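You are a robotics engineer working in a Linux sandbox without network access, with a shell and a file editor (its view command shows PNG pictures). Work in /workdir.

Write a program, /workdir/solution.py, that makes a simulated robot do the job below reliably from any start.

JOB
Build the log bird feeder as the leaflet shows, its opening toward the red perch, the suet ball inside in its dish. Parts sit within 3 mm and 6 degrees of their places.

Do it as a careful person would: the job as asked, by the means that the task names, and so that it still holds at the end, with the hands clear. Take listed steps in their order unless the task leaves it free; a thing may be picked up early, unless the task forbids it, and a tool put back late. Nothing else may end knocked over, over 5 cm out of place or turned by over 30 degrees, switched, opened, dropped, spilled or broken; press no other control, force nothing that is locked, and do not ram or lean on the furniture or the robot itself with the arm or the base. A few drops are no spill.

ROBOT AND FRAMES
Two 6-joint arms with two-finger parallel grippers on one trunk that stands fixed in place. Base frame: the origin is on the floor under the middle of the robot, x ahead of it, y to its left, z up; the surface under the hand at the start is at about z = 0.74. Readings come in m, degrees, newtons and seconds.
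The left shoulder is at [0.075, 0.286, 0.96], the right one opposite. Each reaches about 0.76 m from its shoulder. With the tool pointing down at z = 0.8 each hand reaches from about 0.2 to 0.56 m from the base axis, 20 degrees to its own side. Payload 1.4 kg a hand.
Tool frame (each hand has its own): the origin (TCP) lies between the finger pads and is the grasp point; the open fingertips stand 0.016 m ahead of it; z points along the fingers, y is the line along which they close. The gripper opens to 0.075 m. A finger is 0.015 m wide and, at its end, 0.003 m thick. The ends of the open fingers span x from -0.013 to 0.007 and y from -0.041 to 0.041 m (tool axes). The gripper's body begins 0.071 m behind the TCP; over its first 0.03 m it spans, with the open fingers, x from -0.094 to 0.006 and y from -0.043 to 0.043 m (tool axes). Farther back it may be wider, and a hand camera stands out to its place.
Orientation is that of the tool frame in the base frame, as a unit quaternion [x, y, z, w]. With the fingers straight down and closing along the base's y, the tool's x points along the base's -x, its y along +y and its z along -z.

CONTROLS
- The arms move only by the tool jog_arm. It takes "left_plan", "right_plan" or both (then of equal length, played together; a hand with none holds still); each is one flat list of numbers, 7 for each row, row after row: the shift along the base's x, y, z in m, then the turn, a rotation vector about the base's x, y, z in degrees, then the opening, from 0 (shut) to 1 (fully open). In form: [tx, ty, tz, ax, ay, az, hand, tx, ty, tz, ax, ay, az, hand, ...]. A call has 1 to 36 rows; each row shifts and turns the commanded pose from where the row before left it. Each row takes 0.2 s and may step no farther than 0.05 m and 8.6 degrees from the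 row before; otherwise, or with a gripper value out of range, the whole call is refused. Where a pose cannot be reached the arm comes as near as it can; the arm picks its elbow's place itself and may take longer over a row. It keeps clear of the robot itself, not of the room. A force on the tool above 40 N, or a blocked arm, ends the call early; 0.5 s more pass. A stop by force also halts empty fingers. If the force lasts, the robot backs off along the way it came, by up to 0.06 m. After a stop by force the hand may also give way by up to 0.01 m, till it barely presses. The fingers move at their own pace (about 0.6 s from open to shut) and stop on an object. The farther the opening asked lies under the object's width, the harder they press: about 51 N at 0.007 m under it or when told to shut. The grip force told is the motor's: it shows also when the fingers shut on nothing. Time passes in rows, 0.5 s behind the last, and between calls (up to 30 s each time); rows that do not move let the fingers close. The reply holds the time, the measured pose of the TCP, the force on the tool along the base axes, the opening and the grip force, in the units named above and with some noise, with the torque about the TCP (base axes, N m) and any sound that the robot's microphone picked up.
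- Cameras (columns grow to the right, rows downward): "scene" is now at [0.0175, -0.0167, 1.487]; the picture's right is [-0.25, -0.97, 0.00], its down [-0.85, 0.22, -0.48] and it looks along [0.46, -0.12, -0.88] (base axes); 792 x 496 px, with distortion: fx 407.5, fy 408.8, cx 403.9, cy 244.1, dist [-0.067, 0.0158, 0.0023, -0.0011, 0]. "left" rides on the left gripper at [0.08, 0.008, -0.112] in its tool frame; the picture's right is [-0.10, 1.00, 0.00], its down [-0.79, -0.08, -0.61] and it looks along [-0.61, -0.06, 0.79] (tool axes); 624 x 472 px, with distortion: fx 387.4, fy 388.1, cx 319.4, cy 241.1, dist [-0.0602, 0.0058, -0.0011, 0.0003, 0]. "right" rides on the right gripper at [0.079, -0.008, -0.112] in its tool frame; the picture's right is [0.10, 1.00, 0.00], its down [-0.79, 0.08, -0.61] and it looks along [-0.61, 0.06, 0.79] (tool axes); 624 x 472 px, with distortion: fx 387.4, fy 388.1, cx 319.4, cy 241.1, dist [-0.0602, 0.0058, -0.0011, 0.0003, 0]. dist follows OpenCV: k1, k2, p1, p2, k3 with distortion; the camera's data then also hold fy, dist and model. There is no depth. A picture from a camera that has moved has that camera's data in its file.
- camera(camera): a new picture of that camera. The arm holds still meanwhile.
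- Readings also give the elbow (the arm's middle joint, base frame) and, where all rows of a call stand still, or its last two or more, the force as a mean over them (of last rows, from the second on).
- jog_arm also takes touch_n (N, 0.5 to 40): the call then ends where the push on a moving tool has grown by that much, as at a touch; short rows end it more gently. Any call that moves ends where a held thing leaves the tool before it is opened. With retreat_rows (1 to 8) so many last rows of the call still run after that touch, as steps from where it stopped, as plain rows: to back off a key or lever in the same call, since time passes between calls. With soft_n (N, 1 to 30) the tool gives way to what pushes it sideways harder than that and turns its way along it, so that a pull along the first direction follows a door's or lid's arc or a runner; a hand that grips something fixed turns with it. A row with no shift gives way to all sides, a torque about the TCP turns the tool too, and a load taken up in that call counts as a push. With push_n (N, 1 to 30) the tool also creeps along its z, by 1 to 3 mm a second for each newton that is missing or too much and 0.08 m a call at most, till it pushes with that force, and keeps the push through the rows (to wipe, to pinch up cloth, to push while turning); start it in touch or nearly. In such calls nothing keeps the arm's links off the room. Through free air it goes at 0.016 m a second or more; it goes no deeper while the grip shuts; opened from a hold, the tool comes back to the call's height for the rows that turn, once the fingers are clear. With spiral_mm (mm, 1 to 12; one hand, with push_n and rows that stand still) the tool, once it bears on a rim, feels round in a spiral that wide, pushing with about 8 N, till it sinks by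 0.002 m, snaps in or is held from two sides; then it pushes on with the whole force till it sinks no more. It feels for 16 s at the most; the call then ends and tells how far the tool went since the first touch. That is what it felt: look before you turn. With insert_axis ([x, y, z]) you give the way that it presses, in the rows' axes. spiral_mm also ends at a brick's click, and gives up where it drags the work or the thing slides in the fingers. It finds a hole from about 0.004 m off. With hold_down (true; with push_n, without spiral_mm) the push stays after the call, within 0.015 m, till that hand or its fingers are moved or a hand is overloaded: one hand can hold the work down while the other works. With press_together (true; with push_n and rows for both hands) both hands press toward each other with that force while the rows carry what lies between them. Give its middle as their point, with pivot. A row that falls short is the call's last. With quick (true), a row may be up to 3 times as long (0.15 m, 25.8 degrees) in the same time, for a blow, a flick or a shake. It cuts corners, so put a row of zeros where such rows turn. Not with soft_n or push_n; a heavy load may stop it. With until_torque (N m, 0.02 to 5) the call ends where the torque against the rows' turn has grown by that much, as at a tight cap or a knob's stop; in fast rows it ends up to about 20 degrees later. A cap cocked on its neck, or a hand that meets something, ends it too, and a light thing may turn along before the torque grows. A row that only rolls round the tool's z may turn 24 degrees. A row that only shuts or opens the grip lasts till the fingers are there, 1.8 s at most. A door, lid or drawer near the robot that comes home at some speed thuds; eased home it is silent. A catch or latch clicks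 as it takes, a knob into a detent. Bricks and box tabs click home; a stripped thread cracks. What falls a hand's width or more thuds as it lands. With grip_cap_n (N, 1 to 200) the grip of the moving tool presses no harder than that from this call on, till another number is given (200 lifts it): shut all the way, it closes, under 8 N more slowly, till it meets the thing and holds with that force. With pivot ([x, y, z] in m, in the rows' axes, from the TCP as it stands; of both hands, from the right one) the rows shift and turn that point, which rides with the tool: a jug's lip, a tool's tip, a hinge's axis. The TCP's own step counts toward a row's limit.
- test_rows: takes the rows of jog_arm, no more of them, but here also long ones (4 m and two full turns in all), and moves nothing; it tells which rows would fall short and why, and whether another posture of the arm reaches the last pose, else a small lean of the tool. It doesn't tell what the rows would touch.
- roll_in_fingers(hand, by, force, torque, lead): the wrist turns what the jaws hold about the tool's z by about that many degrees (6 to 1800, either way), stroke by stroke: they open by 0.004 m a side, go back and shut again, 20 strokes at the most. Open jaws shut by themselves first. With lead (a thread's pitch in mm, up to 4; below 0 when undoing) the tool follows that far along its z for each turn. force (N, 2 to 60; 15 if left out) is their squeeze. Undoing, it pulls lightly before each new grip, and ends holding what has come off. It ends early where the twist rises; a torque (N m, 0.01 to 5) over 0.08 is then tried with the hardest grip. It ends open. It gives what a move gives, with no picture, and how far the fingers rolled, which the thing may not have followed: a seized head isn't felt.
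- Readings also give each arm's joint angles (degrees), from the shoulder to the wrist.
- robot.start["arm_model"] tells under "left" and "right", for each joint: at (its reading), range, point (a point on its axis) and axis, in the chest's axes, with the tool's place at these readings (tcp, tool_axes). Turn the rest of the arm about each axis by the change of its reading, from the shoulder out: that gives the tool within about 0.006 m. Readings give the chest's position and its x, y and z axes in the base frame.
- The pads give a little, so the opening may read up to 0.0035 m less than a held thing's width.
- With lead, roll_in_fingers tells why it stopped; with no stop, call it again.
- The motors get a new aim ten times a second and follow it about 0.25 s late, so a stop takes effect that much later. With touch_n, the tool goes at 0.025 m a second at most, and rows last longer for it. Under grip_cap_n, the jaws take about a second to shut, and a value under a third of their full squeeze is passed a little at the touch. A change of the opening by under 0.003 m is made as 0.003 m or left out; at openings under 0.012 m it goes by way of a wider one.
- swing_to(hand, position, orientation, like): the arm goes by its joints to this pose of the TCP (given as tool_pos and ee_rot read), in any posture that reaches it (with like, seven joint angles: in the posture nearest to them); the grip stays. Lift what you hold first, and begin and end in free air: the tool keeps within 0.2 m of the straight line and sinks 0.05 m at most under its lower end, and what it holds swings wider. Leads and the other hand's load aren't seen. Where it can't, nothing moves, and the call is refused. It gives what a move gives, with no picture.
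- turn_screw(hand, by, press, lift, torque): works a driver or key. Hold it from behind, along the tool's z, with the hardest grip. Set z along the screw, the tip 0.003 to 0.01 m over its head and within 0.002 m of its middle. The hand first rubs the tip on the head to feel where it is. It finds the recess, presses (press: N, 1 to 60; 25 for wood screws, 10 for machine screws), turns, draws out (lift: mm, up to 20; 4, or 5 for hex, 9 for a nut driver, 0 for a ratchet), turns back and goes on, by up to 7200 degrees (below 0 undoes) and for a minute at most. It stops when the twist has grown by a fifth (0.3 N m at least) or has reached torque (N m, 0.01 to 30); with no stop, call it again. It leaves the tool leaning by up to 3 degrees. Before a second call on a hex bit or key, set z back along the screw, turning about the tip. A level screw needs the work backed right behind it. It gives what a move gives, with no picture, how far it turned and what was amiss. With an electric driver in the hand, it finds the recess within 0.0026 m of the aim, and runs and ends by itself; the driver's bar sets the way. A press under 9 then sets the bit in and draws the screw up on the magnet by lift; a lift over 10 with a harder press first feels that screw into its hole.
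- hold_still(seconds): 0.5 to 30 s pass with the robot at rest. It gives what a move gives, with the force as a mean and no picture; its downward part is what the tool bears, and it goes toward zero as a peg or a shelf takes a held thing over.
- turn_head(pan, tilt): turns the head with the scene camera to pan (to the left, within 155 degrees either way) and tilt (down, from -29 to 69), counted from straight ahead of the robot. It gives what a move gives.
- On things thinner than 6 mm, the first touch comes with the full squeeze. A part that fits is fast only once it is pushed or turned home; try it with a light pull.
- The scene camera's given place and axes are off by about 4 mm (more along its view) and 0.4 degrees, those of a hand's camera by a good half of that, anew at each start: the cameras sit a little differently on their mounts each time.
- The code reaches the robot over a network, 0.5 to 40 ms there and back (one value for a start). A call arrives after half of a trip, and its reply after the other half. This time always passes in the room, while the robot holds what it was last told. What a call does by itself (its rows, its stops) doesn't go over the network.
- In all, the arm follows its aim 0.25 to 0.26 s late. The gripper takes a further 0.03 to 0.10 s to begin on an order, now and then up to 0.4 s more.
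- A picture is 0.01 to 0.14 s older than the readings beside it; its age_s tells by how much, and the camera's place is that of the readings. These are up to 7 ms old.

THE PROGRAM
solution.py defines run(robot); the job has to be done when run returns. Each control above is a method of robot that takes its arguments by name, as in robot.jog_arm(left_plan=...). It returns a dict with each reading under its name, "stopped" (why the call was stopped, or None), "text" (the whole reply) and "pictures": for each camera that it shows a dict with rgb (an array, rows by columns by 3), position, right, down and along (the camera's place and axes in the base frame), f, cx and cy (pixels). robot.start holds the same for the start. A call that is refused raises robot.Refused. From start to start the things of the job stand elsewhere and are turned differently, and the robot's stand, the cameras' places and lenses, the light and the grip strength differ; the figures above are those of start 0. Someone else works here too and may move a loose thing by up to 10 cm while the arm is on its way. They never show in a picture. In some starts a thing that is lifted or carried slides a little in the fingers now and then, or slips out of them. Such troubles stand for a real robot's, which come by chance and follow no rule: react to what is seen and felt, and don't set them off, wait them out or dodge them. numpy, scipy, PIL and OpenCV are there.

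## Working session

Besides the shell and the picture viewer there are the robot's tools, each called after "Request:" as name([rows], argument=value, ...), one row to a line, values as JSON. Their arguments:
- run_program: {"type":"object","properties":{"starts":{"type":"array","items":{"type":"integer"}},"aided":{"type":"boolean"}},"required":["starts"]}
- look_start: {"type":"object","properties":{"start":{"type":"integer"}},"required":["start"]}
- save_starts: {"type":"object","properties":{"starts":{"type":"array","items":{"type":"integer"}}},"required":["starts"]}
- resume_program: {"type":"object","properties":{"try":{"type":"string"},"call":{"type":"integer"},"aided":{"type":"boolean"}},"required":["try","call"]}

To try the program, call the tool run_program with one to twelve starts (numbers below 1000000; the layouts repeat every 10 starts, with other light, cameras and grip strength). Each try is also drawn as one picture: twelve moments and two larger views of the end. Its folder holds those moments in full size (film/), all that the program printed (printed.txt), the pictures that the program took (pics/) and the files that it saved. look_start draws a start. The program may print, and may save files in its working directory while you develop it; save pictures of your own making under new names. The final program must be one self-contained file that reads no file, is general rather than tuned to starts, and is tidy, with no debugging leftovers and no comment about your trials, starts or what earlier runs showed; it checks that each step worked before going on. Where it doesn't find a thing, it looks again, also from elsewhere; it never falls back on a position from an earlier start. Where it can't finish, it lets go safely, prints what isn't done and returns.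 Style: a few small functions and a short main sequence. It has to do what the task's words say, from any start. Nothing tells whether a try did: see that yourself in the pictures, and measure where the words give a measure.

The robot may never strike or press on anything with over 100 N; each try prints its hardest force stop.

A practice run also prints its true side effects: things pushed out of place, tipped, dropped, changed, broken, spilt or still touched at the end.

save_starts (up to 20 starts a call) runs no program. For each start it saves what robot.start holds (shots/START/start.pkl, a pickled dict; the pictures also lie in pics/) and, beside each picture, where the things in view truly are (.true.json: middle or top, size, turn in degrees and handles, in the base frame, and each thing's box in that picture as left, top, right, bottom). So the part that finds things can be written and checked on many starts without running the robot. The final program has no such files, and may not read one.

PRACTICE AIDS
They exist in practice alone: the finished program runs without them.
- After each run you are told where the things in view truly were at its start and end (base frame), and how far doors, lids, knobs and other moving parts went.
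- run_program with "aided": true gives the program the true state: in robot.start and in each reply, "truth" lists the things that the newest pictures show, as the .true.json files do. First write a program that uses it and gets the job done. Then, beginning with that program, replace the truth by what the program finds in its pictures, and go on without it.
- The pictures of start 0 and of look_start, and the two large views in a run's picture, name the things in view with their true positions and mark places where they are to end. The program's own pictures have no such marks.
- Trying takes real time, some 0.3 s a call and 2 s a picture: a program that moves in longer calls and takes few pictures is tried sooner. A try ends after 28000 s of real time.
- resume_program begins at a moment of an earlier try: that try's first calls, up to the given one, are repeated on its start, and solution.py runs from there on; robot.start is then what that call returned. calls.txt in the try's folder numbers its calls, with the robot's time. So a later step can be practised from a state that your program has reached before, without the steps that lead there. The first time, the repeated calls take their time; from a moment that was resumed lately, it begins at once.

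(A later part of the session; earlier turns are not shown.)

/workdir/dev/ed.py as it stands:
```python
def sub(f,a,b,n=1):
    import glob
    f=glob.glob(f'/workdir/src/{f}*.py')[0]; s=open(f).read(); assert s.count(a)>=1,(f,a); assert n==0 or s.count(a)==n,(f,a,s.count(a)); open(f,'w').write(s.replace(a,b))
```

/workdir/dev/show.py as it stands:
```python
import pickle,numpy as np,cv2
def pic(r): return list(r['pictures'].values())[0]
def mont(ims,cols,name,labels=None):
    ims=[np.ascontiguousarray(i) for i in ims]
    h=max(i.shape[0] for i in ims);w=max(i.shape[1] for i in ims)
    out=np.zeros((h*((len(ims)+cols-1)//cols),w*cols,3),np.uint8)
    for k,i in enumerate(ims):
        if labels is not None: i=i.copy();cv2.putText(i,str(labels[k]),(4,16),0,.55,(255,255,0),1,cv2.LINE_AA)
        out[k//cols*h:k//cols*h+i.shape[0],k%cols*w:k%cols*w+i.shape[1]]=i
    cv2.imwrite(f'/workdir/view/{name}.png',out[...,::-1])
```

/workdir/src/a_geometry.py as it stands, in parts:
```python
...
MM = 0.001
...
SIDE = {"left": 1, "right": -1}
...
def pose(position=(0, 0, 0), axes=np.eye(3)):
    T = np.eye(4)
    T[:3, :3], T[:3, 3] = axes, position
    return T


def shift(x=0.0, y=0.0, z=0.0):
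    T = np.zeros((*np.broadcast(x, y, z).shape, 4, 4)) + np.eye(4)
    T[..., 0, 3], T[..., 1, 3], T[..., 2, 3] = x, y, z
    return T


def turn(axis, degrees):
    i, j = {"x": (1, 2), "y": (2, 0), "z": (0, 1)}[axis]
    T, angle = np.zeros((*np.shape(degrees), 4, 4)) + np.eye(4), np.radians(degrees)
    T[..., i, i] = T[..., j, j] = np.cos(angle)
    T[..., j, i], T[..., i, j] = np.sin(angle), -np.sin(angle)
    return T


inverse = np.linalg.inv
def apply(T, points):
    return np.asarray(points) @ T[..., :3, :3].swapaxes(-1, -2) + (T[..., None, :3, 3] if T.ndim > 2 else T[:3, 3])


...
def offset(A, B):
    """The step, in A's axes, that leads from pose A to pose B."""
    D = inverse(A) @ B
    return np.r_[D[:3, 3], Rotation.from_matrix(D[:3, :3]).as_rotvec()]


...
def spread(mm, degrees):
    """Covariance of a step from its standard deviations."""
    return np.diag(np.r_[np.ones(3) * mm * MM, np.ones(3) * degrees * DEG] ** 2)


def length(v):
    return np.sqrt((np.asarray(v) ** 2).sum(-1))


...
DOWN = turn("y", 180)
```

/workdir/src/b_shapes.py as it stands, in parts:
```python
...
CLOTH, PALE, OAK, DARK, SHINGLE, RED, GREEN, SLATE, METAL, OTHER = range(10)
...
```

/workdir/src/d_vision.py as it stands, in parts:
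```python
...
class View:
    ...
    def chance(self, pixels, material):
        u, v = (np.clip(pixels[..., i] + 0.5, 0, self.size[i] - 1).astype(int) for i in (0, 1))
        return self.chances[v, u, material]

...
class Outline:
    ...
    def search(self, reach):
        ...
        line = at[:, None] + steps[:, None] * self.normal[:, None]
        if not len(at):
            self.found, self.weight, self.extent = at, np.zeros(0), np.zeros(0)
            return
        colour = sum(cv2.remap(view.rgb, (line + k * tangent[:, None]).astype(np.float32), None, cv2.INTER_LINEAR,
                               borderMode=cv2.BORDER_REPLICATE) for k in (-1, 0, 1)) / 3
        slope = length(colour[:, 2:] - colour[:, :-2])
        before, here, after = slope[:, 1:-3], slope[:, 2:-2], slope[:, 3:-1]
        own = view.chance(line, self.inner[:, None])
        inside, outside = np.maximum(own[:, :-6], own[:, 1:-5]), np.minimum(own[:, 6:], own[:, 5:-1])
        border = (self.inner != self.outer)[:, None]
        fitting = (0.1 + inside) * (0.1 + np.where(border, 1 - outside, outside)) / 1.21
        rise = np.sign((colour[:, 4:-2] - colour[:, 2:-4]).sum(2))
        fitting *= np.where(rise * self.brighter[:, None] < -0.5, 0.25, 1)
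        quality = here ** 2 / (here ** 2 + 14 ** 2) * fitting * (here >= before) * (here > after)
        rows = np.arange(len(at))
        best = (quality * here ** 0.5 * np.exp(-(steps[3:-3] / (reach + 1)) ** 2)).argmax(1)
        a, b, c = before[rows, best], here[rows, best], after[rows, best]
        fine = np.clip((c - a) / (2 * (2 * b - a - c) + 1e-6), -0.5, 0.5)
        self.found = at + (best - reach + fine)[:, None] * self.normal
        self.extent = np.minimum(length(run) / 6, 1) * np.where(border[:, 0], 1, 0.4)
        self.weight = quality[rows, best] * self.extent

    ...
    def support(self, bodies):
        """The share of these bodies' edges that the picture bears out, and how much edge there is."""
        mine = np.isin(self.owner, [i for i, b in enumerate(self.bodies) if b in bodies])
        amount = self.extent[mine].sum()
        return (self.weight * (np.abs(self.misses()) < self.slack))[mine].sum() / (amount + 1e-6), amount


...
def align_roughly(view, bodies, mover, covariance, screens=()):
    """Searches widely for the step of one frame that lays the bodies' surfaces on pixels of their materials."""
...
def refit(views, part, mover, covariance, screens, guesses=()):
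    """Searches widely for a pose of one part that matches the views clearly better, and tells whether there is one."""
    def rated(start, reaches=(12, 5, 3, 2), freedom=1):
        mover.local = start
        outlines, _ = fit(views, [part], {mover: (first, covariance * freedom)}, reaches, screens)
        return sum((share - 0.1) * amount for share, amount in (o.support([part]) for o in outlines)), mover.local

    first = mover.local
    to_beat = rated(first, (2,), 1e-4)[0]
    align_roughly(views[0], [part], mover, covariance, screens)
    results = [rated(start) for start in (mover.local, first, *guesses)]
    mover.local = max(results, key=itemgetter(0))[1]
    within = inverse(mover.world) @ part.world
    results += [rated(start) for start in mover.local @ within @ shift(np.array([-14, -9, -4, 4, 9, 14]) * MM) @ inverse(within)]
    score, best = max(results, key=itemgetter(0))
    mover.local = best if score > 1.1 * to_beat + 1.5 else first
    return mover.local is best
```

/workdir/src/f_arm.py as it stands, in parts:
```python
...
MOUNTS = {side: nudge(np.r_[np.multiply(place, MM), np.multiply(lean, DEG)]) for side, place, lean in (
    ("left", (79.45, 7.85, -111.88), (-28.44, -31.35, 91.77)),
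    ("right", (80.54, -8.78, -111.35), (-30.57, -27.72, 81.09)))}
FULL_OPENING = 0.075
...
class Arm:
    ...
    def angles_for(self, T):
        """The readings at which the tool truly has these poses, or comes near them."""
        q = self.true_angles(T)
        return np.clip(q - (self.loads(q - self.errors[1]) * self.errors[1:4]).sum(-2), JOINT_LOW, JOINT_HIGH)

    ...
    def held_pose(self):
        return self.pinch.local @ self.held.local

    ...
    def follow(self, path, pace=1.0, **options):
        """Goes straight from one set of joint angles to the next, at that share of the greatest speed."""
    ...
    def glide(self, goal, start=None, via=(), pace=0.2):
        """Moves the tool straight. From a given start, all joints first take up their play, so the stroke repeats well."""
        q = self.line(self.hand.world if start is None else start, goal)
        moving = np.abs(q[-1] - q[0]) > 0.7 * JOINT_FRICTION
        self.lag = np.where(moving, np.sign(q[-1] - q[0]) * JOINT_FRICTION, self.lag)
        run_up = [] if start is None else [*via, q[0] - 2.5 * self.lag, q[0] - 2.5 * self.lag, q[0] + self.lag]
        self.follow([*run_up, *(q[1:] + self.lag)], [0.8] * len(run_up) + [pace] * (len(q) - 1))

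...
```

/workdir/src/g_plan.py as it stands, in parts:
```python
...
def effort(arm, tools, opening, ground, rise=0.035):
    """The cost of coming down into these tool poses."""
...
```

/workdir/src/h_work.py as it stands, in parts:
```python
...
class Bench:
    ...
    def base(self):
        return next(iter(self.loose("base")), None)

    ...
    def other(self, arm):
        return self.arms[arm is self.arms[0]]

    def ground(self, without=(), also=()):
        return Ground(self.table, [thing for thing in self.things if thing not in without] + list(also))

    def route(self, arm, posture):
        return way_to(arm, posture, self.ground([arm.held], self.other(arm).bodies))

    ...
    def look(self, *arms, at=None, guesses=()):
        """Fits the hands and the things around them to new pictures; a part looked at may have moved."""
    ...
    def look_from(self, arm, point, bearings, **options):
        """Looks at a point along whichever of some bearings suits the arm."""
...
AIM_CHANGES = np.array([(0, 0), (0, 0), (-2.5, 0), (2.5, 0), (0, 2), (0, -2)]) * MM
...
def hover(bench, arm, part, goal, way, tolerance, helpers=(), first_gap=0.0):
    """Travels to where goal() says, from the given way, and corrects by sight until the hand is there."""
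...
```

```bash
cd /workdir; cat src/h_work.py
```

```text
# ---------------------------------------------------------------- what the robot knows of the table

COLOUR_GROUPS = [["leaflet"], ["base"], ["roof"] * 2, ["ridge"], ["long"] * 3 + ["stub"] * 2,
                 ["gable"] * 2 + ["cross"] * 4 + ["ball"], ["turret"], ["dish"]]
FAINT_EDGES = {"dish": 0.5, "ball": 0.6}
SEATED_SPREAD = spread([0.6, 0.6, 0.3], [0.6, 0.3, 0.5])
UNSEATED_SPREAD = spread([5, 3, 4], [8, 4, 3])
GRIPPED_SPREAD = spread([1, 0.7, 1], [0.6, 1, 0.6])
HELD_SPREAD = spread([0.3, 0.05, 0.3], [0.1, 0.4, 0.1])
SLID_SPREAD = spread([5, 0.05, 5], [0.1, 10, 0.1])
ASIDE = {side: np.array([sign * 80, 0, 103, 68, 0, 0]) * DEG for side, sign in SIDE.items()}


class Bench:
    """The two arms, the things on the table, and the looks that keep their poses up to date."""

    def __init__(self, robot):
        self.robot, self.arms = robot, [Arm(robot, side) for side in SIDE]
        self.limbs = [body for arm in self.arms for body in arm.bodies]
        self.things, self.seated, self.table, self.outlines = [], [], None, []

    @property
    def base(self):
        return next(iter(self.loose("base")), None)

    def loose(self, kind):
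        return [thing for thing in self.things if thing.kind == kind and thing not in self.seated]

    def other(self, arm):
        return self.arms[arm is self.arms[0]]

    def ground(self, without=(), also=()):
        return Ground(self.table, [thing for thing in self.things if thing not in without] + list(also))

    def route(self, arm, posture):
        return way_to(arm, posture, self.ground([arm.held], self.other(arm).bodies))

    def parked(self, arm):
        return length(arm.aim - ASIDE[arm.side]) < 0.1

    def park(self, arm):
        if not self.parked(arm):
            arm.follow([ASIDE[arm.side]] if self.table is None else self.route(arm, ASIDE[arm.side]))

    def head_view(self):
        picture = self.robot.camera(camera="scene")["pictures"]["scene"]
        return View(picture, Body(camera_pose(picture)))

    def survey(self):
        """Looks over the table with the arms out of the way, and turns the head while something is missing."""
        for arm in self.arms:
            self.park(arm)
        pan, tilt = self.robot.start["head pan, tilt"]
        if not self.take_stock(self.head_view()):
            for aside in (-20, 20):
                self.robot.turn_head(pan=pan + aside, tilt=tilt - 5)
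                self.take_stock(self.head_view())
            self.robot.turn_head(pan=pan, tilt=tilt)

    def take_stock(self, view):
        """Forgets what is no longer in its place, searches for what is missing and tells whether all is found."""
        if self.table is None:
            self.table = on_plane(view, cloth_outline(view))[:, :2]
        loose = [thing for thing in self.things if not thing.parent]
        if loose:
            self.outlines = fit([view], self.things, {t: (t.local, flat_spread(t.local, 3, 3)) for t in loose}, (4, 2), self.limbs)[0]
            self.things = [t for t in self.things if t.parent or t.kind in ("base", "leaflet") or self.seen(t, 0.42)]
        search, complete = Search(view, self.things + self.limbs), True
        for group in COLOUR_GROUPS:
            missing = list((Counter(group) - Counter(thing.kind for thing in self.things)).elements())
            found = search.find(missing)
            self.things += found
            complete &= len(found) == len(missing)
            if group == ["leaflet"]:
                search.keep_within(cloth_outline(view))
        for thing in self.things:
            if not thing.parent and thing.kind != "base":
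                thing.prior = thing.local, flat_spread(thing.local, 3, 0.2 / thing.shape.high[0])
        return complete

    def support(self, things):
        shares, amounts = np.array([outline.support(things) for outline in self.outlines]).T
        return shares @ amounts / (amounts.sum() + 1e-6), amounts.sum()

    def seen(self, thing, share=0.28):
        """Whether the last look agrees with the thing's pose, or had no view of it."""
        found, amount = self.support([thing])
        return found > share * FAINT_EDGES.get(thing.kind, 1) or amount < 4

    def look(self, *arms, at=None, guesses=()):
        """Fits the hands and the things around them to new pictures; a part looked at may have moved."""
        views = [arm.picture() for arm in arms]
        hands = {arm.hand: arm.expect() for arm in arms}
        things = [t for t in self.things if any(v.holds(v.project(apply(t.world, t.shape.spots)), -30).any() for v in views)]
        movers = [body for body in dict.fromkeys(b for thing in things for b in thing.chain()) if body.prior]
        before = {body: body.local for body in [*hands, *movers]}
        held = [arm.held for arm in self.arms if arm.held]
        standing = [thing for thing in things if thing not in held]

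        def attempt(poses, searches=(), reaches=(10, 5, 3, 2)):
            place(poses)
            for search in searches:
                align_roughly(*search)
            self.outlines, doubts = fit(views, things, hands | {body: body.prior for body in movers}, reaches, self.limbs)
            return self.support(things)[0], self.outlines, doubts, {body: body.local for body in before}

        best = attempt(before)
        if self.support(standing)[0] < 0.45 or any(doubt[:3, :3].trace() > 0.007 ** 2 for _, doubt in hands.values()):
            searches = [(view, standing, hand, hands[hand][1], self.limbs + held) for hand, view in zip(hands, views)]
            best = max(best, attempt(before, searches), key=itemgetter(0))
        place(best[3])
        if at in things and self.find_again(views, at, guesses):
            best = attempt({}, reaches=(4, 2))
        share, self.outlines, doubts, _ = best
        if share < 0.2:
            return place(before)
        for arm in arms:
            arm.learn(doubts[arm.hand])
        for thing in standing:
            if thing.prior and not thing.parent:
                thing.prior = thing.local, doubts[thing] + flat_spread(thing.local, 0.5, 0.4)

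    def find_again(self, views, part, guesses):
        """Tests whether a part has slid in the fingers, been moved on the table or missed its seat."""
        mover = part if part.prior else part.parent
        freedom = SLID_SPREAD if mover is not part else UNSEATED_SPREAD if part.parent else flat_spread(part.local, 12, 10)
        moved_on = refit(views, part, mover, freedom, [t for t in self.things if t is not part] + self.limbs, guesses)
        if moved_on:
            mover.prior = mover.local, mover.prior[1]
        return moved_on

    def look_from(self, arm, point, bearings, **options):
        """Looks at a point along whichever of some bearings suits the arm."""
        bearing, tilt, distance = np.meshgrid(bearings, [0, 10, 20, 30], [0.09, 0.11, 0.14])
        tools = (pose(point) @ turn("z", bearing) @ turn("y", -tilt) @ DOWN @ shift(z=-distance)).reshape(-1, 4, 4)
        cost = effort(arm, shift(z=-0.015) @ tools, arm.opening, self.ground(), 0.015) + (distance * 10 - tilt / 60).ravel()
        if np.isfinite(cost.min()):
            arm.follow(self.route(arm, arm.angles_for(tools[cost.argmin()])))
        self.look(arm, **options)

    def get_to_know(self, arm):
        """Looks at the table from several postures to learn the arm's errors."""
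        arm.find_fingers()
        near = sorted(self.things, key=lambda thing: length(thing.world[:2, 3] - arm.shoulder[:2, 3]))[:8]
        bearings = sorted(math.atan2(*(thing.world - arm.shoulder)[1::-1, 3]) / DEG for thing in near)
        for posture in ((bearings[4], 30, 80, 62, 0, 0), (bearings[2], 35, 85, 45, 0, 70), (bearings[5], 22, 108, 22, 0, -35)):
            arm.follow(self.route(arm, np.multiply(posture, DEG)))
            self.look(arm)
        self.park(arm)


def place(poses):
    for body, local in poses.items():
        body.local = local


# ---------------------------------------------------------------- handling the parts

UP = np.array([0, 0, 1.0])
GRIP_FORCE = {"ball": 3.5, "dish": 16, "turret": 25}
AIM_CHANGES = np.array([(0, 0), (0, 0), (-2.5, 0), (2.5, 0), (0, 2), (0, -2)]) * MM


def stray(points, T, wanted, way):
    """How far points at one pose lie from those at another: the most across a way, and the most along it."""
    apart = apply(T, points) - apply(wanted, points)
    return length(apart - np.outer(apart @ way, way)).max(), (apart @ way).max()


def hover(bench, arm, part, goal, way, tolerance, helpers=(), first_gap=0.0):
    """Travels to where goal() says, from the given way, and corrects by sight until the hand is there."""
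    for attempt in range(5):
        gap = first_gap * (attempt == 0)
        start = pose(way * (gap + 0.015)) @ goal()
        far = attempt == 0 or length((start - arm.hand.world)[:3, 3]) > 0.04
        arm.glide(pose(way * gap) @ goal(), start, bench.route(arm, arm.angles_for(start))[:-1] if far else ())
        arm.aim = arm.q + arm.lag
        bench.look(arm, *helpers, at=part)
        points = apply(arm.held_pose(), arm.held.shape.corners * 0.7) if arm.held else PAD
        if stray(points, arm.hand.world, goal(), way)[0] < tolerance and not gap:
            return


def close_on(arm, part, hold, approach):
    miss = offset(part.world @ approach, arm.hand.world) * [1, 0, 1, 0, 1, 0]
    arm.set_grip(0, grip_cap_n=GRIP_FORCE.get(part.kind, 200))
    if arm.opening < hold.width * 0.6:
        arm.set_grip(hold.width + 0.02)
        raise Trouble(f"the fingers missed the {part.kind}")
    arm.held, arm.pinch.local, arm.pinch.prior = part, PINCH, (PINCH, GRIPPED_SPREAD)
    part.local, part.parent, part.prior = inverse(hold.tools @ nudge(miss) @ PINCH), arm.pinch, None


def measure_hold(bench, arm, *helpers):
    bench.look(arm, *helpers, at=arm.held)
    arm.pinch.prior = arm.pinch.local, HELD_SPREAD


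def let_go(arm, way, distance=0.045, onto=None):
    part, arm.held = arm.held, None
    if part.parent is arm.pinch:
        part.attach(onto)
        part.prior = part.local, spread(1, 1)
    arm.set_grip(arm.opening + RELEASE_GAP)
    arm.glide(pose(way * distance) @ arm.hand.world, pace=0.3)


def pick_up(bench, arm, part, pick):
    def above():
        if not bench.seen(part):
            raise Trouble(f"the {part.kind} is not where it was")
        return shift(z=0.045) @ part.world @ pick.approach

    arm.grip = pick.opening
    hover(bench, arm, part, above, UP, 0.005)
    for _ in range(3):
        start = shift(z=0.04) @ part.world @ pick.approach
        arm.glide(part.world @ pick.approach, start, [arm.angles_for(start)])
        bench.look(arm)
        if stray(PAD, arm.hand.world, part.world @ pick.approach, UP)[0] < 0.003:
            break
    close_on(arm, part, pick, pick.approach)
    arm.glide(shift(z=0.045) @ arm.hand.world, pace=0.3)
    measure_hold(bench, arm)


def set_down(bench, arm, spot):
    part = arm.held
    hover(bench, arm, part, lambda: shift(z=0.015) @ spot @ inverse(arm.held_pose()), UP, 0.008)
    arm.glide(spot @ inverse(arm.held_pose()))
    let_go(arm, UP)
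    part.local = spot


def set_in(bench, arm, target, step):
    """Lowers the held part into its seat, and lets go once it is seen to have engaged."""
    part, way = arm.held, (bench.base.world @ step.seat)[:3, 2]
    for change in AIM_CHANGES:
        aim = target @ shift(*change)
        hover(bench, arm, part, lambda: pose(way * (step.depth + 0.002)) @ aim @ inverse(arm.held_pose()), way, 0.0015, first_gap=0.012)
        arm.glide(aim @ inverse(arm.held_pose()), pace=0.12)
        bench.look(arm, at=part)
        if stray(part.shape.corners * 0.6, part.world, target, way)[1] < step.depth * 0.33:
            break
        arm.glide(pose(way * (step.depth + 0.01)) @ arm.hand.world)
    else:
        raise Trouble(f"the {part.kind} does not go into its seat")
    from_above = abs(arm.hand.world[:3, 1] @ way) < 0.5
    let_go(arm, way if from_above else -arm.hand.world[:3, 2], onto=bench.base)


def check_seat(bench, arm, part, step):
    """Looks from aside whether a part that was let go sits in its seat."""
    let_go_at = part.local
    seat = min(step.seat @ symmetries(part.kind), key=lambda T: length(offset(T, part.local)[3:]))
    for bearings in ([40, 50, 60], [-40, -50, -60]):
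        part.local, part.prior = seat, (seat, spread([3, 3, 0.5], 0.5) if part.kind == "ball" else SEATED_SPREAD)
        bench.look_from(arm, apply(part.world, part.shape.middle), np.multiply(bearings, -SIDE[arm.side]), at=part, guesses=[let_go_at])
        error = offset(seat @ pose(part.shape.middle), part.local @ pose(part.shape.middle))
        if length(error[:3]) < (0.006 if part.kind == "ball" else 0.0027) and (part.kind == "ball" or length(error[3:]) < 4 * DEG):
            bench.seated.append(part)
            return
    raise Trouble(f"the {part.kind} does not sit right")


def hand_over(bench, giver, meeting, hold):
    part, taker = giver.held, bench.other(giver)
    giver.follow(bench.route(giver, giver.angles_for(meeting @ inverse(giver.held_pose()))), 0.8)
    taker.grip, way = min(hold.width + 0.025, FULL_OPENING), -(part.world @ hold.tools)[:3, 2]
    hover(bench, taker, part, lambda: part.world @ hold.tools @ shift(z=-0.04), way, 0.0025, [giver], 0.025)
    taker.glide(part.world @ hold.tools)
    bench.look(taker, giver)
    close_on(taker, part, hold, hold.tools)
    let_go(giver, -giver.hand.world[:3, 2], 0.06)
    measure_hold(bench, taker, giver)
    bench.park(giver)


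def back_off(bench):
    """After trouble: forgets a part that has left the fingers, and draws the hands back."""
    for arm in sorted(bench.arms, key=lambda arm: bool(arm.held)):
        if arm.held and arm.empty():
            bench.things.remove(arm.held)
            arm.held = None
        if not bench.parked(arm):
            arm.glide(shift(z=0.03) @ arm.hand.world if arm.held else arm.hand.world @ shift(z=-0.04))
            if not arm.held:
                bench.park(arm)


# ---------------------------------------------------------------- the job

def easiest(bench, parts, ground):
    """Of some parts the one that is easiest to pick up: the cost, the part and each arm's picks."""
    for skews in (3, 60):
        options = [(part, [(arm, picks_of(part, arm, ground, skews)) for arm in bench.arms]) for part in parts]
        best = min(((min(picks.cost.min(initial=99) for _, picks in each), part, each) for part, each in options), key=itemgetter(0))
        if best[0] < 4:
            break
    return best


def carry_on(bench, arm, step):
    """Takes the held part one leg further: to its seat if it is due, else to a handier place."""
    part = arm.held
    hold = Holds(inverse(arm.held_pose())[None], np.array([arm.opening]), np.zeros(1))
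    leg = journey(bench, part, step).next_leg([(arm, hold)])
    if leg.action == "seat":
        set_in(bench, arm, leg.target, step)
        check_seat(bench, arm, part, step)
    elif leg.action == "table":
        set_down(bench, arm, leg.target)
    elif leg.action == "hand":
        hand_over(bench, arm, leg.target, leg.taker_hold)
    else:
        raise Trouble(f"there is no way on with the {part.kind}")


def journey(bench, part, step):
    return Journey(part.kind, bench.base.world @ step.seat if part.kind == step.kind else None, bench.arms, bench.ground([part]))


def fetch(bench, step):
    bench.survey()
    if not bench.base or not bench.loose(step.kind):
        raise Trouble(f"the base or the {step.kind} is not to be seen")
    parts = [part for part in bench.loose(step.kind) if part.parent] or bench.loose(step.kind)
    _, part, options = easiest(bench, parts, bench.ground())
    leg = journey(bench, part, step).next_leg(options)
    if not leg.action:
        raise Trouble(f"the {part.kind} is out of reach")
    pick_up(bench, leg.arm, part, leg.hold)
    return leg.arm


def install(bench, number):
    step = STEPS[number]
    for _ in range(8):
        try:
            carry_on(bench, next((arm for arm in bench.arms if arm.held), None) or fetch(bench, step), step)
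        except Trouble as trouble:
            print(f"Trying again: {trouble}")
            back_off(bench)
        if len(bench.seated) > number:
            return True
    return False


def run(robot):
    bench = Bench(robot)
    bench.survey()
    for arm in bench.arms:
        bench.get_to_know(arm)
    for number in range(len(STEPS)):
        if not install(bench, number):
            print("Not done:", ", ".join(step.kind for step in STEPS[number:]))
            break
    for arm in bench.arms:
        bench.park(arm)
```

```bash
cd /workdir; cd dev; ls; cat build.py tracer.py replay.py ov.py lg.sh seg.sh tr.py ed.py
```

```text
__pycache__
armerr.py
armerr2.py
armerr3.py
bias.py
build.py
calib_shapes.py
col1.py
det.py
dims.pkl
dims.py
ed.py
exp.py
fing.pkl
fing.py
geo.py
kin.py
layouts.pkl
lg.sh
lib.py
mont.py
ov.py
plan.py
reach.py
rec.py
rect.py
replay.py
scenes.pkl
seg.sh
show.py
t.py
tr.py
tracer.py
x1.py
import glob,sys
src='\n\n'.join(open(f).read().rstrip('\n')+'\n' for f in sorted(glob.glob('/workdir/src/*.py')))
if 'final' not in sys.argv:
    src+='\n\n'+open('/workdir/dev/tracer.py').read()
    for f in sys.argv[1:]: src+='\n'+open(f).read()
open('/workdir/solution.py','w').write(src); compile(src,'s','exec'); print(src.count('\n'),'lines')
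"""debug wrapper: exec'd after the sources; logs to out.txt, saves overlays and bench state"""
import time,pickle,os,traceback,sys
sys.path.insert(0,'/workdir/dev')
from rec import Rec
np.set_printoptions(precision=1,suppress=True,linewidth=250,floatmode='fixed')
_U=np.array([1e3,1e3,1e3,1/DEG,1/DEG,1/DEG])
_KIND={'pale cross log':'cross','long log':'long','corner stub':'stub','pale gable':'gable','dark ridge beam':'ridge','shingle roof panel':'roof','red bell turret':'turret','green feed dish':'dish','suet ball':'ball','feeder base':'base'}
class _D: pass
def P(*a): print(f'[{_D.robot.n} {time.time()-_D.t0:.0f}s]',*a,file=_D.out,flush=True)
def _draw(o,s=1.5):
    v=o.view; im=cv2.resize((255*(v.rgb/255)**.7).astype(np.uint8),None,fx=s,fy=s,interpolation=cv2.INTER_CUBIC)
    if len(o.points):
      for p,r in zip(v.project(o.placed()[0]),o.rim): cv2.circle(im,tuple(np.round(((p+.5)*s-.5)*8).astype(int)),7,(0,255,255) if r else (0,0,255),-1,cv2.LINE_AA,3)
    return im
def _f(v): return '('+' '.join(f'{x:.1f}' for x in v)+')'
def _i(v): return '('+' '.join(f'{x:.0f}' for x in v)+')'
def _desc(T): return f"{_i(T[:3,3]*1e3)} tilt{math.degrees(math.acos(np.clip(-T[2,2],-1,1))):.0f} lean{math.degrees(math.asin(np.clip(T[2,1],-1,1))):.0f}"
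class _Pk(pickle.Pickler):
    def persistent_id(s,o):
        if o is _D.robot: return 'robot'
        if isinstance(o,Shape): return next(k for k,v in SHAPES.items() if v is o)
        if isinstance(o,(Outline,View)): return 'none'
        if isinstance(o,type) and globals().get(o.__name__) is o: return 'class:'+o.__name__
def _state(b):
    os.makedirs('st',exist_ok=True); _Pk(open(f'st/{_D.robot.n}.pkl','wb')).dump(b)
def load_state(path,robot):
    class Up(pickle.Unpickler):
        def persistent_load(s,i): return robot if i=='robot' else None if i=='none' else globals()[i[6:]] if i.startswith('class:') else SHAPES[i]
    b=Up(open(path,'rb')).load(); b.outlines=[]; return b
def _wrap(owner,name,before=None,after=None):
    g=globals(); f=getattr(owner,name) if owner else g.get(name)
    if f is None: return
    def w(*a,**k):
        c=before(*a,**k) if before else None
        r=f(*a,**k)
        if after: after(r,c,*a,**k)
        return r
    setattr(owner,name,w) if owner else g.__setitem__(name,w)
def _look_b(b,*arms,**k): _state(b); return [a.hand.local for a in arms],time.process_time()
def _look_a(r,c,b,*arms,**k):
    t=f'  look {"".join(a.side[0] for a in arms)} sup{b.support(b.things)[0]:.2f} '+' '.join('d'+_f(offset(T,a.hand.local)*_U) for T,a in zip(c[0],arms))
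    p=_D.part
    if p is not None:
        t+=' part{:.2f}/{:.0f}'.format(*b.support([p]))
        for a in b.arms:
            if a.held: t+=' pinch'+_f(offset(PINCH,a.pinch.local)*_U)
        if _D.goal: t+=' err'+_f(_D.goal()*_U)
        tr=[x for x in (_D.robot.truth or []) if _KIND.get(x['name'])==p.kind]
        if tr and p.parent:
            x=min(tr,key=lambda x:length(x['centre']-p.world[:3,3])); t+=f" T{_i((apply(p.world,p.shape.middle)-x['centre'])*1e3)}"
    P(t,'F'+_i(arms[0].force),f'{time.process_time()-c[1]:.1f}')
    os.makedirs('o',exist_ok=True)
    for i,o in enumerate(b.outlines): cv2.imwrite(f'o/{_D.robot.n}{"bc"[i-1] if i else ""}.jpg',_draw(o)[...,::-1],[1,85])
def _stock_a(r,c,b,v,*a,**k):
    new=[t for t in b.things if t not in c]; gone=[t for t in c if t not in b.things]
    P('survey',r,len(b.things),'gone',[t.kind for t in gone],'new',[(t.kind,_i(t.world[:3,3]*1e3),round(t.world[2,2],1)) for t in new] if c else len(new))
    os.makedirs('o',exist_ok=True); cv2.imwrite(f'o/{_D.robot.n}.jpg',_draw(Outline(v,b.things),2)[...,::-1],[1,85])
def _stock_b(b,v,*a,**k): _state(b); return list(b.things)
def _pick_b(b,arm,part,pick,*a):
    _D.part=part; W=[None]
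    _D.goal=lambda: offset(part.world@(pick.tools if part.parent else pick.approach),arm.hand.world)
    P('PICK',part.kind,arm.side,_desc(part.world@pick.approach),f'c{pick.cost:.1f} at{_i((pick.tools@PINCH)[:3,3]*1e3)} w{pick.width*1e3:.0f} o{pick.opening*1e3:.0f} mis{math.degrees(math.acos(min(1,pick.approach[:3,1]@pick.tools[:3,1]))):.0f} q{_i(arm.angles_for(part.world@pick.approach)/DEG)}')
def _put_b(name):
    def f(b,arm,target,*a):
        p=_D.part=arm.held; _D.goal=lambda: offset(target,p.world); T=target@inverse(arm.held_pose())
        if name=='HAND': tk=[x for x in b.arms if x is not arm][0]; _D.goal=lambda: offset(p.world@a[0].tools,tk.hand.world); P('taker',_desc(target@a[0].tools),_i(tk.angles_for(target@a[0].tools)/DEG),'at',_i((a[0].tools@PINCH)[:3,3]*1e3))
        P(name,p.kind,arm.side,_desc(T),'q'+_i(arm.angles_for(T)/DEG))
    return f
_wrap(Bench,'look',_look_b,_look_a); _wrap(Bench,'take_stock',_stock_b,_stock_a)
_wrap(None,'pick_up',_pick_b); _wrap(None,'set_in',_put_b('SEAT')); _wrap(None,'set_down',_put_b('DOWN')); _wrap(None,'hand_over',_put_b('HAND'))
_wrap(None,'close_on',None,lambda r,c,arm,*a,**k:P(f'  shut {arm.opening*1e3:.1f}',_D.robot.last[arm.side+'_finger_force'],'F'+_i(arm.force)))
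_wrap(None,'install',lambda b,*a:(_state(b),P('=== STEP',a[0],STEPS[a[0]].kind)))
_wrap(None,'refit',lambda v,p,m,*a:m.local,lambda r,c,v,p,m,*a:r and P('  REFIT',p.kind,_f(offset(c,m.local)*_U)))
def _chk(b,arm,part,step):
    _D.goal=lambda: min((offset(T,part.local) for T in step.seat@symmetries(part.kind)),key=lambda e:length(e[3:])); P('  CHECK')
_wrap(None,'check_seat',_chk)
_run=run; _print=print
def print(*a,**k):
    if 'file' not in k: _print(f'[{_D.robot.n}] !!',*a,file=_D.out,flush=True)
    _print(*a,**k)
def run(robot):
    _D.robot=Rec(robot); _D.t0=time.time(); _D.out=open('out.txt','w'); _D.part=_D.goal=None; _D.robot.log=P
    try: (globals().get('dev_run') or _run)(_D.robot)
    except Exception: P(traceback.format_exc()); raise
    finally: P(f'END robot {_D.robot.spent:.0f}s cpu {time.process_time():.0f}s')
from lib import *
from rec import load
import os
BASE_Y=[-.2,-.2,0,-.2,-.2,-.25,-.25,-.2,-.15,-.15]
class Fake:
    Refused=RuntimeError
    def __init__(s,R): s.R=R; s.n=0; s.start=R[0][2]
    def camera(s,camera):
        s.n+=1; assert s.R[s.n][0]=='camera' and s.R[s.n][1]['camera']==camera,(s.n,s.R[s.n][:2],camera); return s.R[s.n][2]
class Run:
    def __init__(s,name):
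        r,st=name.split('_'); s.d=f'/workdir/runs/{int(r):03d}_start{st}'; s.R=list(load(s.d+'/rec.pkl')); s.robot=Fake(s.R)
        s.states=sorted(int(f[:-4]) for f in os.listdir(s.d+'/st'))
        s.base=np.array([.505,BASE_Y[int(st)%10]])
    def state(s,n):
        robot=s.robot; robot.n=n
        class Up(pickle.Unpickler):
            def persistent_load(_,i): return robot if i=='robot' else None if i=='none' else globals()[i[6:]] if i.startswith('class:') else SHAPES[i]
        b=Up(open(f'{s.d}/st/{n}.pkl','rb')).load(); b.outlines=[]; return b
    def cams(s,n):
        c=[]
        while n+1<len(s.R) and s.R[n+1][0]=='camera' and (not c or n not in s.states): n+=1; c.append(s.R[n][1]['camera'])
        return c
    def truth(s,n,body):
        tr=[t for t in s.R[n][2].get('truth') or [] if KIND.get(t['name'])==body.kind]
        c=apply(body.world,body.shape.middle)
        t=min(tr,key=lambda t:length(t['centre']-c),default=None)
        return t if t and length(t['centre']-c)<.04 else None
"""ov.py RUN_startS call call ... [cols=2] [s=scale] [raw=1] [crop=x0,y0,x1,y1 (in 1.5x px)]"""
import sys,glob,cv2,numpy as np
from show import *
from rec import load
a=[x for x in sys.argv[1:] if '=' not in x]; k=dict(x.split('=') for x in sys.argv[1:] if '=' in x)
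ims=[];lab=[]
for c in a:
    if '_' in c: r,s=c.split('_'); d=f'/workdir/runs/{int(r):03d}_start{s}'; R=None; continue
    if c.endswith('r'):
        if R is None: R={i:pic(x[2])['rgb'] for i,x in enumerate(load(d+'/rec.pkl')) if x[0]=='camera' and f'{i}r' in a}
        im=cv2.resize((255*(R[int(c[:-1])]/255)**.7).astype(np.uint8),None,fx=1.5,fy=1.5,interpolation=cv2.INTER_CUBIC)
    else: im=cv2.imread(f'{d}/o/{c}.jpg')[...,::-1]
    if 'crop' in k: x0,y0,x1,y1=map(int,k['crop'].split(',')); im=im[y0:y1,x0:x1]
    s_=float(k.get('s',.8))*(936/im.shape[1] if im.shape[1]>1000 and len(a)>2 else 1)
    ims.append(cv2.resize(im,None,fx=s_,fy=s_,interpolation=cv2.INTER_AREA if s_<1 else cv2.INTER_CUBIC)); lab.append(f'{s}:{c}')
mont(ims,min(int(k.get('cols',2)),len(ims)),'a',lab)
#!/bin/bash
# short log: lg.sh RUN [START]
for d in /workdir/runs/$(printf %03d $1)_start${2:-*}; do echo "#### $d"; grep -v "  look\|survey True 19 gone \[\] new \[\]\|CHECK\|  shut\|=== STEP\|ROBOT" $d/out.txt | cut -c1-200; done
#!/bin/bash
# seg.sh RUN START from to
awk -v a=$3 -v b=$4 '{n=substr($1,2)+0; if($1!~/^\[/) n=p; p=n; if(n>=a&&n<=b) print}' /workdir/runs/$(printf %03d $1)_start$2/out.txt | cut -c1-230
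"""tr.py RUN_S kind.. [from to]: changes of true poses"""
import sys; from rec import load
r,s=sys.argv[1].split('_'); ks=[a for a in sys.argv[2:] if not a.isdigit()]; ab=[int(a) for a in sys.argv[2:] if a.isdigit()] or [0,9999]; last=None
for n,x in enumerate(load(f'/workdir/runs/{int(r):03d}_start{s}/rec.pkl')):
    if x[0]=='camera' and ab[0]<=n<=ab[1]:
        t=' '.join(f"{t['name'].split()[-2][:4]}({t['centre'][0]*1e3:.0f} {t['centre'][1]*1e3:.0f} {t['centre'][2]*1e3:.0f} y{t['yaw']:.0f} t{t['tilt']})" for t in x[2]['truth'] if any(k in t['name'] for k in ks))
        if t!=last and t: print(n,t); last=t
def sub(f,a,b,n=1):
    import glob
    f=glob.glob(f'/workdir/src/{f}*.py')[0]; s=open(f).read(); assert s.count(a)>=1,(f,a); assert n==0 or s.count(a)==n,(f,a,s.count(a)); open(f,'w').write(s.replace(a,b))
```

View /workdir/start0/pics/000_scene.png

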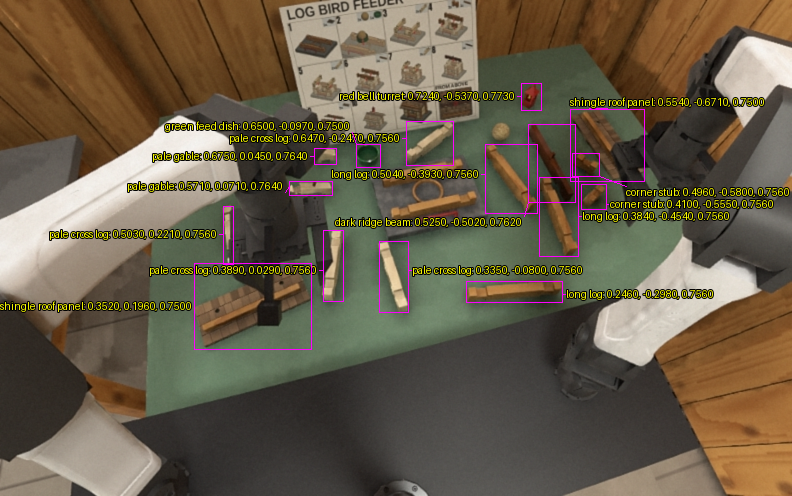

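```bash
cd /workdir/dev; cat > e.py <<'EOF'
from ed import sub
sub('d_v','''        own = view.chance(line, self.inner[:, None])
''','''        own = view.chance(line, self.inner[:, None])
        own += 0.75 * (self.outer == CLOTH)[:, None] * (1 - view.chance(line, CLOTH) - own)
''')
sub('d_v','''        self.found = at + (best - reach + fine)[:, None] * self.normal
''','''        bloom = 0.17 * np.log((colour[rows, best + 1].sum(1) + 10) / (colour[rows, best + 5].sum(1) + 10))
        self.found = at + (best - reach + fine - bloom)[:, None] * self.normal
''')
sub('d_v','''        return sum((share - 0.1) * amount for share, amount in (o.support([part]) for o in outlines)), mover.local
''','''        step, matched = offset(first, mover.local), sum((share - 0.1) * amount for share, amount in (o.support([part]) for o in outlines))
        return matched - step @ np.linalg.solve(covariance, step) / 2, mover.local
''')
sub('d_v','''    align_roughly(views[0], [part], mover, covariance, screens)
    results = [rated(start) for start in (mover.local, first, *guesses)]
''','''    align_roughly(views[-1], [part], mover, covariance, screens)
    results = [rated(start) for start in (mover.local, first, *guesses)]
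''')
sub('h_','''HELD_SPREAD = spread([0.3, 0.05, 0.3], [0.1, 0.4, 0.1])''','''HELD_SPREAD = spread([1.5, 0.1, 1.5], [0.2, 1.5, 0.2])''')
sub('h_','''        if self.support(standing)[0] < 0.45 or any(doubt[:3, :3].trace() > 0.007 ** 2 for _, doubt in hands.values()):
            searches = [(view, standing, hand, hands[hand][1], self.limbs + held) for hand, view in zip(hands, views)]
''','''        searches = [(outline.view, standing, hand, doubt, self.limbs + held) for outline, (hand, (_, doubt)) in zip(self.outlines, hands.items())
                    if outline.support(standing)[0] < 0.45 or doubt[:3, :3].trace() > 0.007 ** 2]
        if searches:
''')
sub('h_','''    def look_from(self, arm, point, bearings, **options):
        """Looks at a point along whichever of some bearings suits the arm."""
        bearing, tilt, distance = np.meshgrid(bearings, [0, 10, 20, 30], [0.09, 0.11, 0.14])
        tools = (pose(point) @ turn("z", bearing) @ turn("y", -tilt) @ DOWN @ shift(z=-distance)).reshape(-1, 4, 4)
        cost = effort(arm, shift(z=-0.015) @ tools, arm.opening, self.ground(), 0.015) + (distance * 10 - tilt / 60).ravel()
        if np.isfinite(cost.min()):
            arm.follow(self.route(arm, arm.angles_for(tools[cost.argmin()])))
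        self.look(arm, **options)
''','''    def watch(self, arm, point, bearing=55, distance=0.38):
        """Points an arm's camera at a point from about that bearing, which is counted toward the arm's own side."""
        aside, tilt, farther = np.meshgrid([-12, 0, 12], [0, 8, 16, 24], [0, 0.02, 0.05])
        sight = turn("y", -30) @ shift(z=-distance - farther) @ turn("y", 30) @ pose(-MOUNTS[arm.side][:3, 3])
        tools = (pose(point) @ turn("z", aside - SIDE[arm.side] * bearing) @ turn("y", -tilt) @ DOWN @ sight).reshape(-1, 4, 4)
        cost = effort(arm, shift(z=-0.015) @ tools, arm.grip, self.ground(also=self.other(arm).bodies), 0.015)
        cost += (farther * 10 - tilt / 40 + np.abs(aside) / 100).ravel()
        if np.isfinite(cost.min()):
            arm.follow(self.route(arm, arm.angles_for(tools[cost.argmin()])))
''')
sub('h_','''    part, way = arm.held, (bench.base.world @ step.seat)[:3, 2]
    for change in AIM_CHANGES:
        aim = target @ shift(*change)
        hover(bench, arm, part, lambda: pose(way * (step.depth + 0.002)) @ aim @ inverse(arm.held_pose()), way, 0.0015, first_gap=0.012)
        arm.glide(aim @ inverse(arm.held_pose()), pace=0.12)
        bench.look(arm, at=part)
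''','''    part, helper, way = arm.held, bench.other(arm), (bench.base.world @ step.seat)[:3, 2]
    arm.follow(bench.route(arm, arm.angles_for(pose(way * (step.depth + 0.03)) @ target @ inverse(arm.held_pose()))), 0.8)
    helper.grip = FULL_OPENING
    bench.watch(helper, apply(target, part.shape.middle))
    bench.look(arm, helper, at=part)
    for change in AIM_CHANGES:
        aim = target @ shift(*change)
        hover(bench, arm, part, lambda: pose(way * (step.depth + 0.002)) @ aim @ inverse(arm.held_pose()), way, 0.0015, [helper])
        arm.glide(aim @ inverse(arm.held_pose()), pace=0.12)
        bench.look(arm, helper, at=part)
''')
sub('h_','''        far = attempt == 0 or length((start - arm.hand.world)[:3, 3]) > 0.04
''','''        far = length(offset(start, arm.hand.world) * [1, 1, 1, 0.2, 0.2, 0.2]) > 0.04
''')
sub('h_','''    for bearings in ([40, 50, 60], [-40, -50, -60]):
''','''    for bearing in (None, 50, 0):
        if bearing is not None:
            bench.watch(arm, apply(part.world, part.shape.middle), bearing, 0.24)
''')
sub('h_','''        bench.look_from(arm, apply(part.world, part.shape.middle), np.multiply(bearings, -SIDE[arm.side]), at=part, guesses=[let_go_at])
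''','''        bench.look(arm, bench.other(arm), at=part, guesses=[let_go_at])
''')
sub('h_','''"""Looks from aside whether a part that was let go sits in its seat."""''','''"""Looks with both hands whether a part that was let go sits in its seat."""''')
sub('h_','''AIM_CHANGES = np.array([(0, 0), (0, 0), (-2.5, 0), (2.5, 0), (0, 2), (0, -2)]) * MM''','''AIM_CHANGES = np.array([(0, 0), (0, 0), (-3, 0), (3, 0), (0, 2), (0, -2)]) * MM''')
EOF
python e.py; cat rec.py lib.py | head -70; cat plan.py | head -60
```

```text
import time,pickle,numpy as np,cv2
class Rec:
    """wraps robot: logs calls, keeps pictures on disk"""
    def __init__(s,robot): s._r=robot; s.start=robot.start; s.Refused=robot.Refused; s.n=0; s.f=open('rec.pkl','wb'); s.spent=0; s.last=robot.start; s.truth=robot.start.get('truth'); pickle.dump(('start',{},robot.start),s.f)
    def __getattr__(s,name):
        def call(**k):
            t=time.time(); r=getattr(s._r,name)(**k); s.n+=1; s.spent+=time.time()-t
            if name!='camera': s.last=r
            else: s.truth=r.get('truth')
            odd={a:b for a,b in r.items() if b and not a.startswith(('left','right','chest','head')) and a not in('text','clock','truth','pictures','taken')}
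            if odd and 'log' in s.__dict__: s.log('  ROBOT',name,odd)
            pickle.dump((name,k,r),s.f); s.f.flush(); return r
        return call
def load(path):
    f=open(path,'rb')
    while True:
        try: yield pickle.load(f)
        except EOFError: return
import sys,pickle,time,json,glob; sys.path.insert(0,'/workdir/dev')
for f in sorted(glob.glob('/workdir/src/*.py')): exec(compile(open(f).read(),f,'exec'))
from show import *
np.set_printoptions(precision=2,suppress=True,linewidth=190)
U=np.array([1e3,1e3,1e3,1/DEG,1/DEG,1/DEG])
KIND={'pale cross log':'cross','long log':'long','corner stub':'stub','pale gable':'gable','dark ridge beam':'ridge','shingle roof panel':'roof','red bell turret':'turret','green feed dish':'dish','suet ball':'ball'}
def true_parts(s):
    T={}
    for c in ('scene','left','right'):
        for t in json.load(open(f'/workdir/shots/{s%10}/pics/000_{c}.true.json'))['things']: T[tuple(t['centre'])]=(KIND[t['name']],on_table(*t['centre'][:2],t['yaw']))
    return list(T.values())
def draw(o,s=2):
    v=o.view; im=cv2.resize((255*(v.rgb/255)**.7).astype(np.uint8),None,fx=s,fy=s,interpolation=cv2.INTER_CUBIC)
    at=v.project(o.placed()[0])
    for p,r in zip(at,o.rim): cv2.circle(im,tuple(np.round(((p+.5)*s-.5)*8).astype(int)),8 if s>1.2 else 3,(0,255,255) if r else (0,0,255),-1,cv2.LINE_AA,3)
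    return im
def cam_pose(p): return pose(p['position'],Rotation.from_matrix(np.stack([p['right'],p['down'],p['along']],1)).as_matrix())
from lib import *
class R: start=pickle.load(open('/workdir/shots/0/start.pkl','rb'))
LAY=pickle.load(open('layouts.pkl','rb'))
BY=[-.2,-.19,0,-.19,-.195,-.25,-.245,-.195,-.143,-.15]
def desc(T):
    return f"tilt{math.degrees(math.acos(-T[2,2])):.0f} lean{math.degrees(math.asin(T[2,1])):.0f}"
def world(s):
    base=Body(on_table(.505,BY[s],-90),'base'); leaf=Body(on_table(.718,BY[s]+(.113 if s==2 else 0),-90),'leaflet')
    P=[Body(T,k) for k,T in true_parts(s)]+[Body(T if s!=1 else on_table(.64,-.2,0),k) for k,T in LAY[s] if k=='ball']
    return base,leaf,P,np.array([[.14,BY[s]-.6],[.92,BY[s]+.6]])
if __name__=='__main__':
  print(len(FINGER_POINTS),len(PALM_POINTS),{k:len(holds_of(k).cost) for k in FACES})
  for s in map(int,sys.argv[1:]):
    arms=[Arm(R,h) for h in SIDE]; base,leaf,P,table=world(s); fixed=[base,leaf]; t=time.time(); print('start',s)
    for kind,seat,depth in STEPS:
        seat=base.world@seat; txt=''; part=None; held=None
        for leg_no in range(4):
            if held is None:
                g=Ground(table,fixed+P); best=None
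                for sk in (4,60):
                    cand=[(p,[(a,picks_of(p,a,g,sk)) for a in arms]) for p in ([part] if part else P) if p.kind==kind]
                    p,opt=min(cand,key=lambda c:min(h.cost.min(initial=99)+2*(a.side=='left') for a,h in c[1]))
                    if min(h.cost.min(initial=99) for a,h in opt)<4: break
                part=p
            else: opt=[held]
            leg=Journey(kind,seat,arms,Ground(table,fixed+[p for p in P if p is not part])).next_leg(opt)
            if not leg.action: txt+=f' STUCK {part.world[:2,3]} picks {[h.cost.min(initial=99) for a,h in opt]}'; break
            if held is None:
                mis=math.degrees(math.acos(min(1,leg.hold.approach[:3,1]@leg.hold.tools[:3,1])))
                txt+=f' pick {leg.arm.side[0]} {part.world[:2,3]} c{leg.hold.cost:.1f} {desc(part.world@leg.hold.approach)} mis{mis:.0f} x{leg.hold.tools[0,3]*1e3:.0f} o{leg.hold.opening*1e3:.0f}'
            txt+=f' > {leg.action} c{leg.cost:.1f}'; part.local=leg.target; held=None
            if leg.action=='seat': txt+=f' {leg.arm.side[0]} {desc(leg.target@leg.hold.tools)} q{(leg.arm.angles_for(leg.target@leg.hold.tools)/DEG).round()[2:]}'; break
            if leg.action=='hand': held=(arms[leg.arm is arms[0]],Holds(leg.taker_hold.tools[None],np.array([leg.taker_hold.width]),np.zeros(1)))
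        part.local=seat; P.remove(part); fixed.append(part)
        if len(sys.argv)==2 or leg.cost>4.5 or 'mis0' not in txt.split('>')[0] or kind=='roof': print('  ',kind,txt)
    print('   time',time.time()-t)
```

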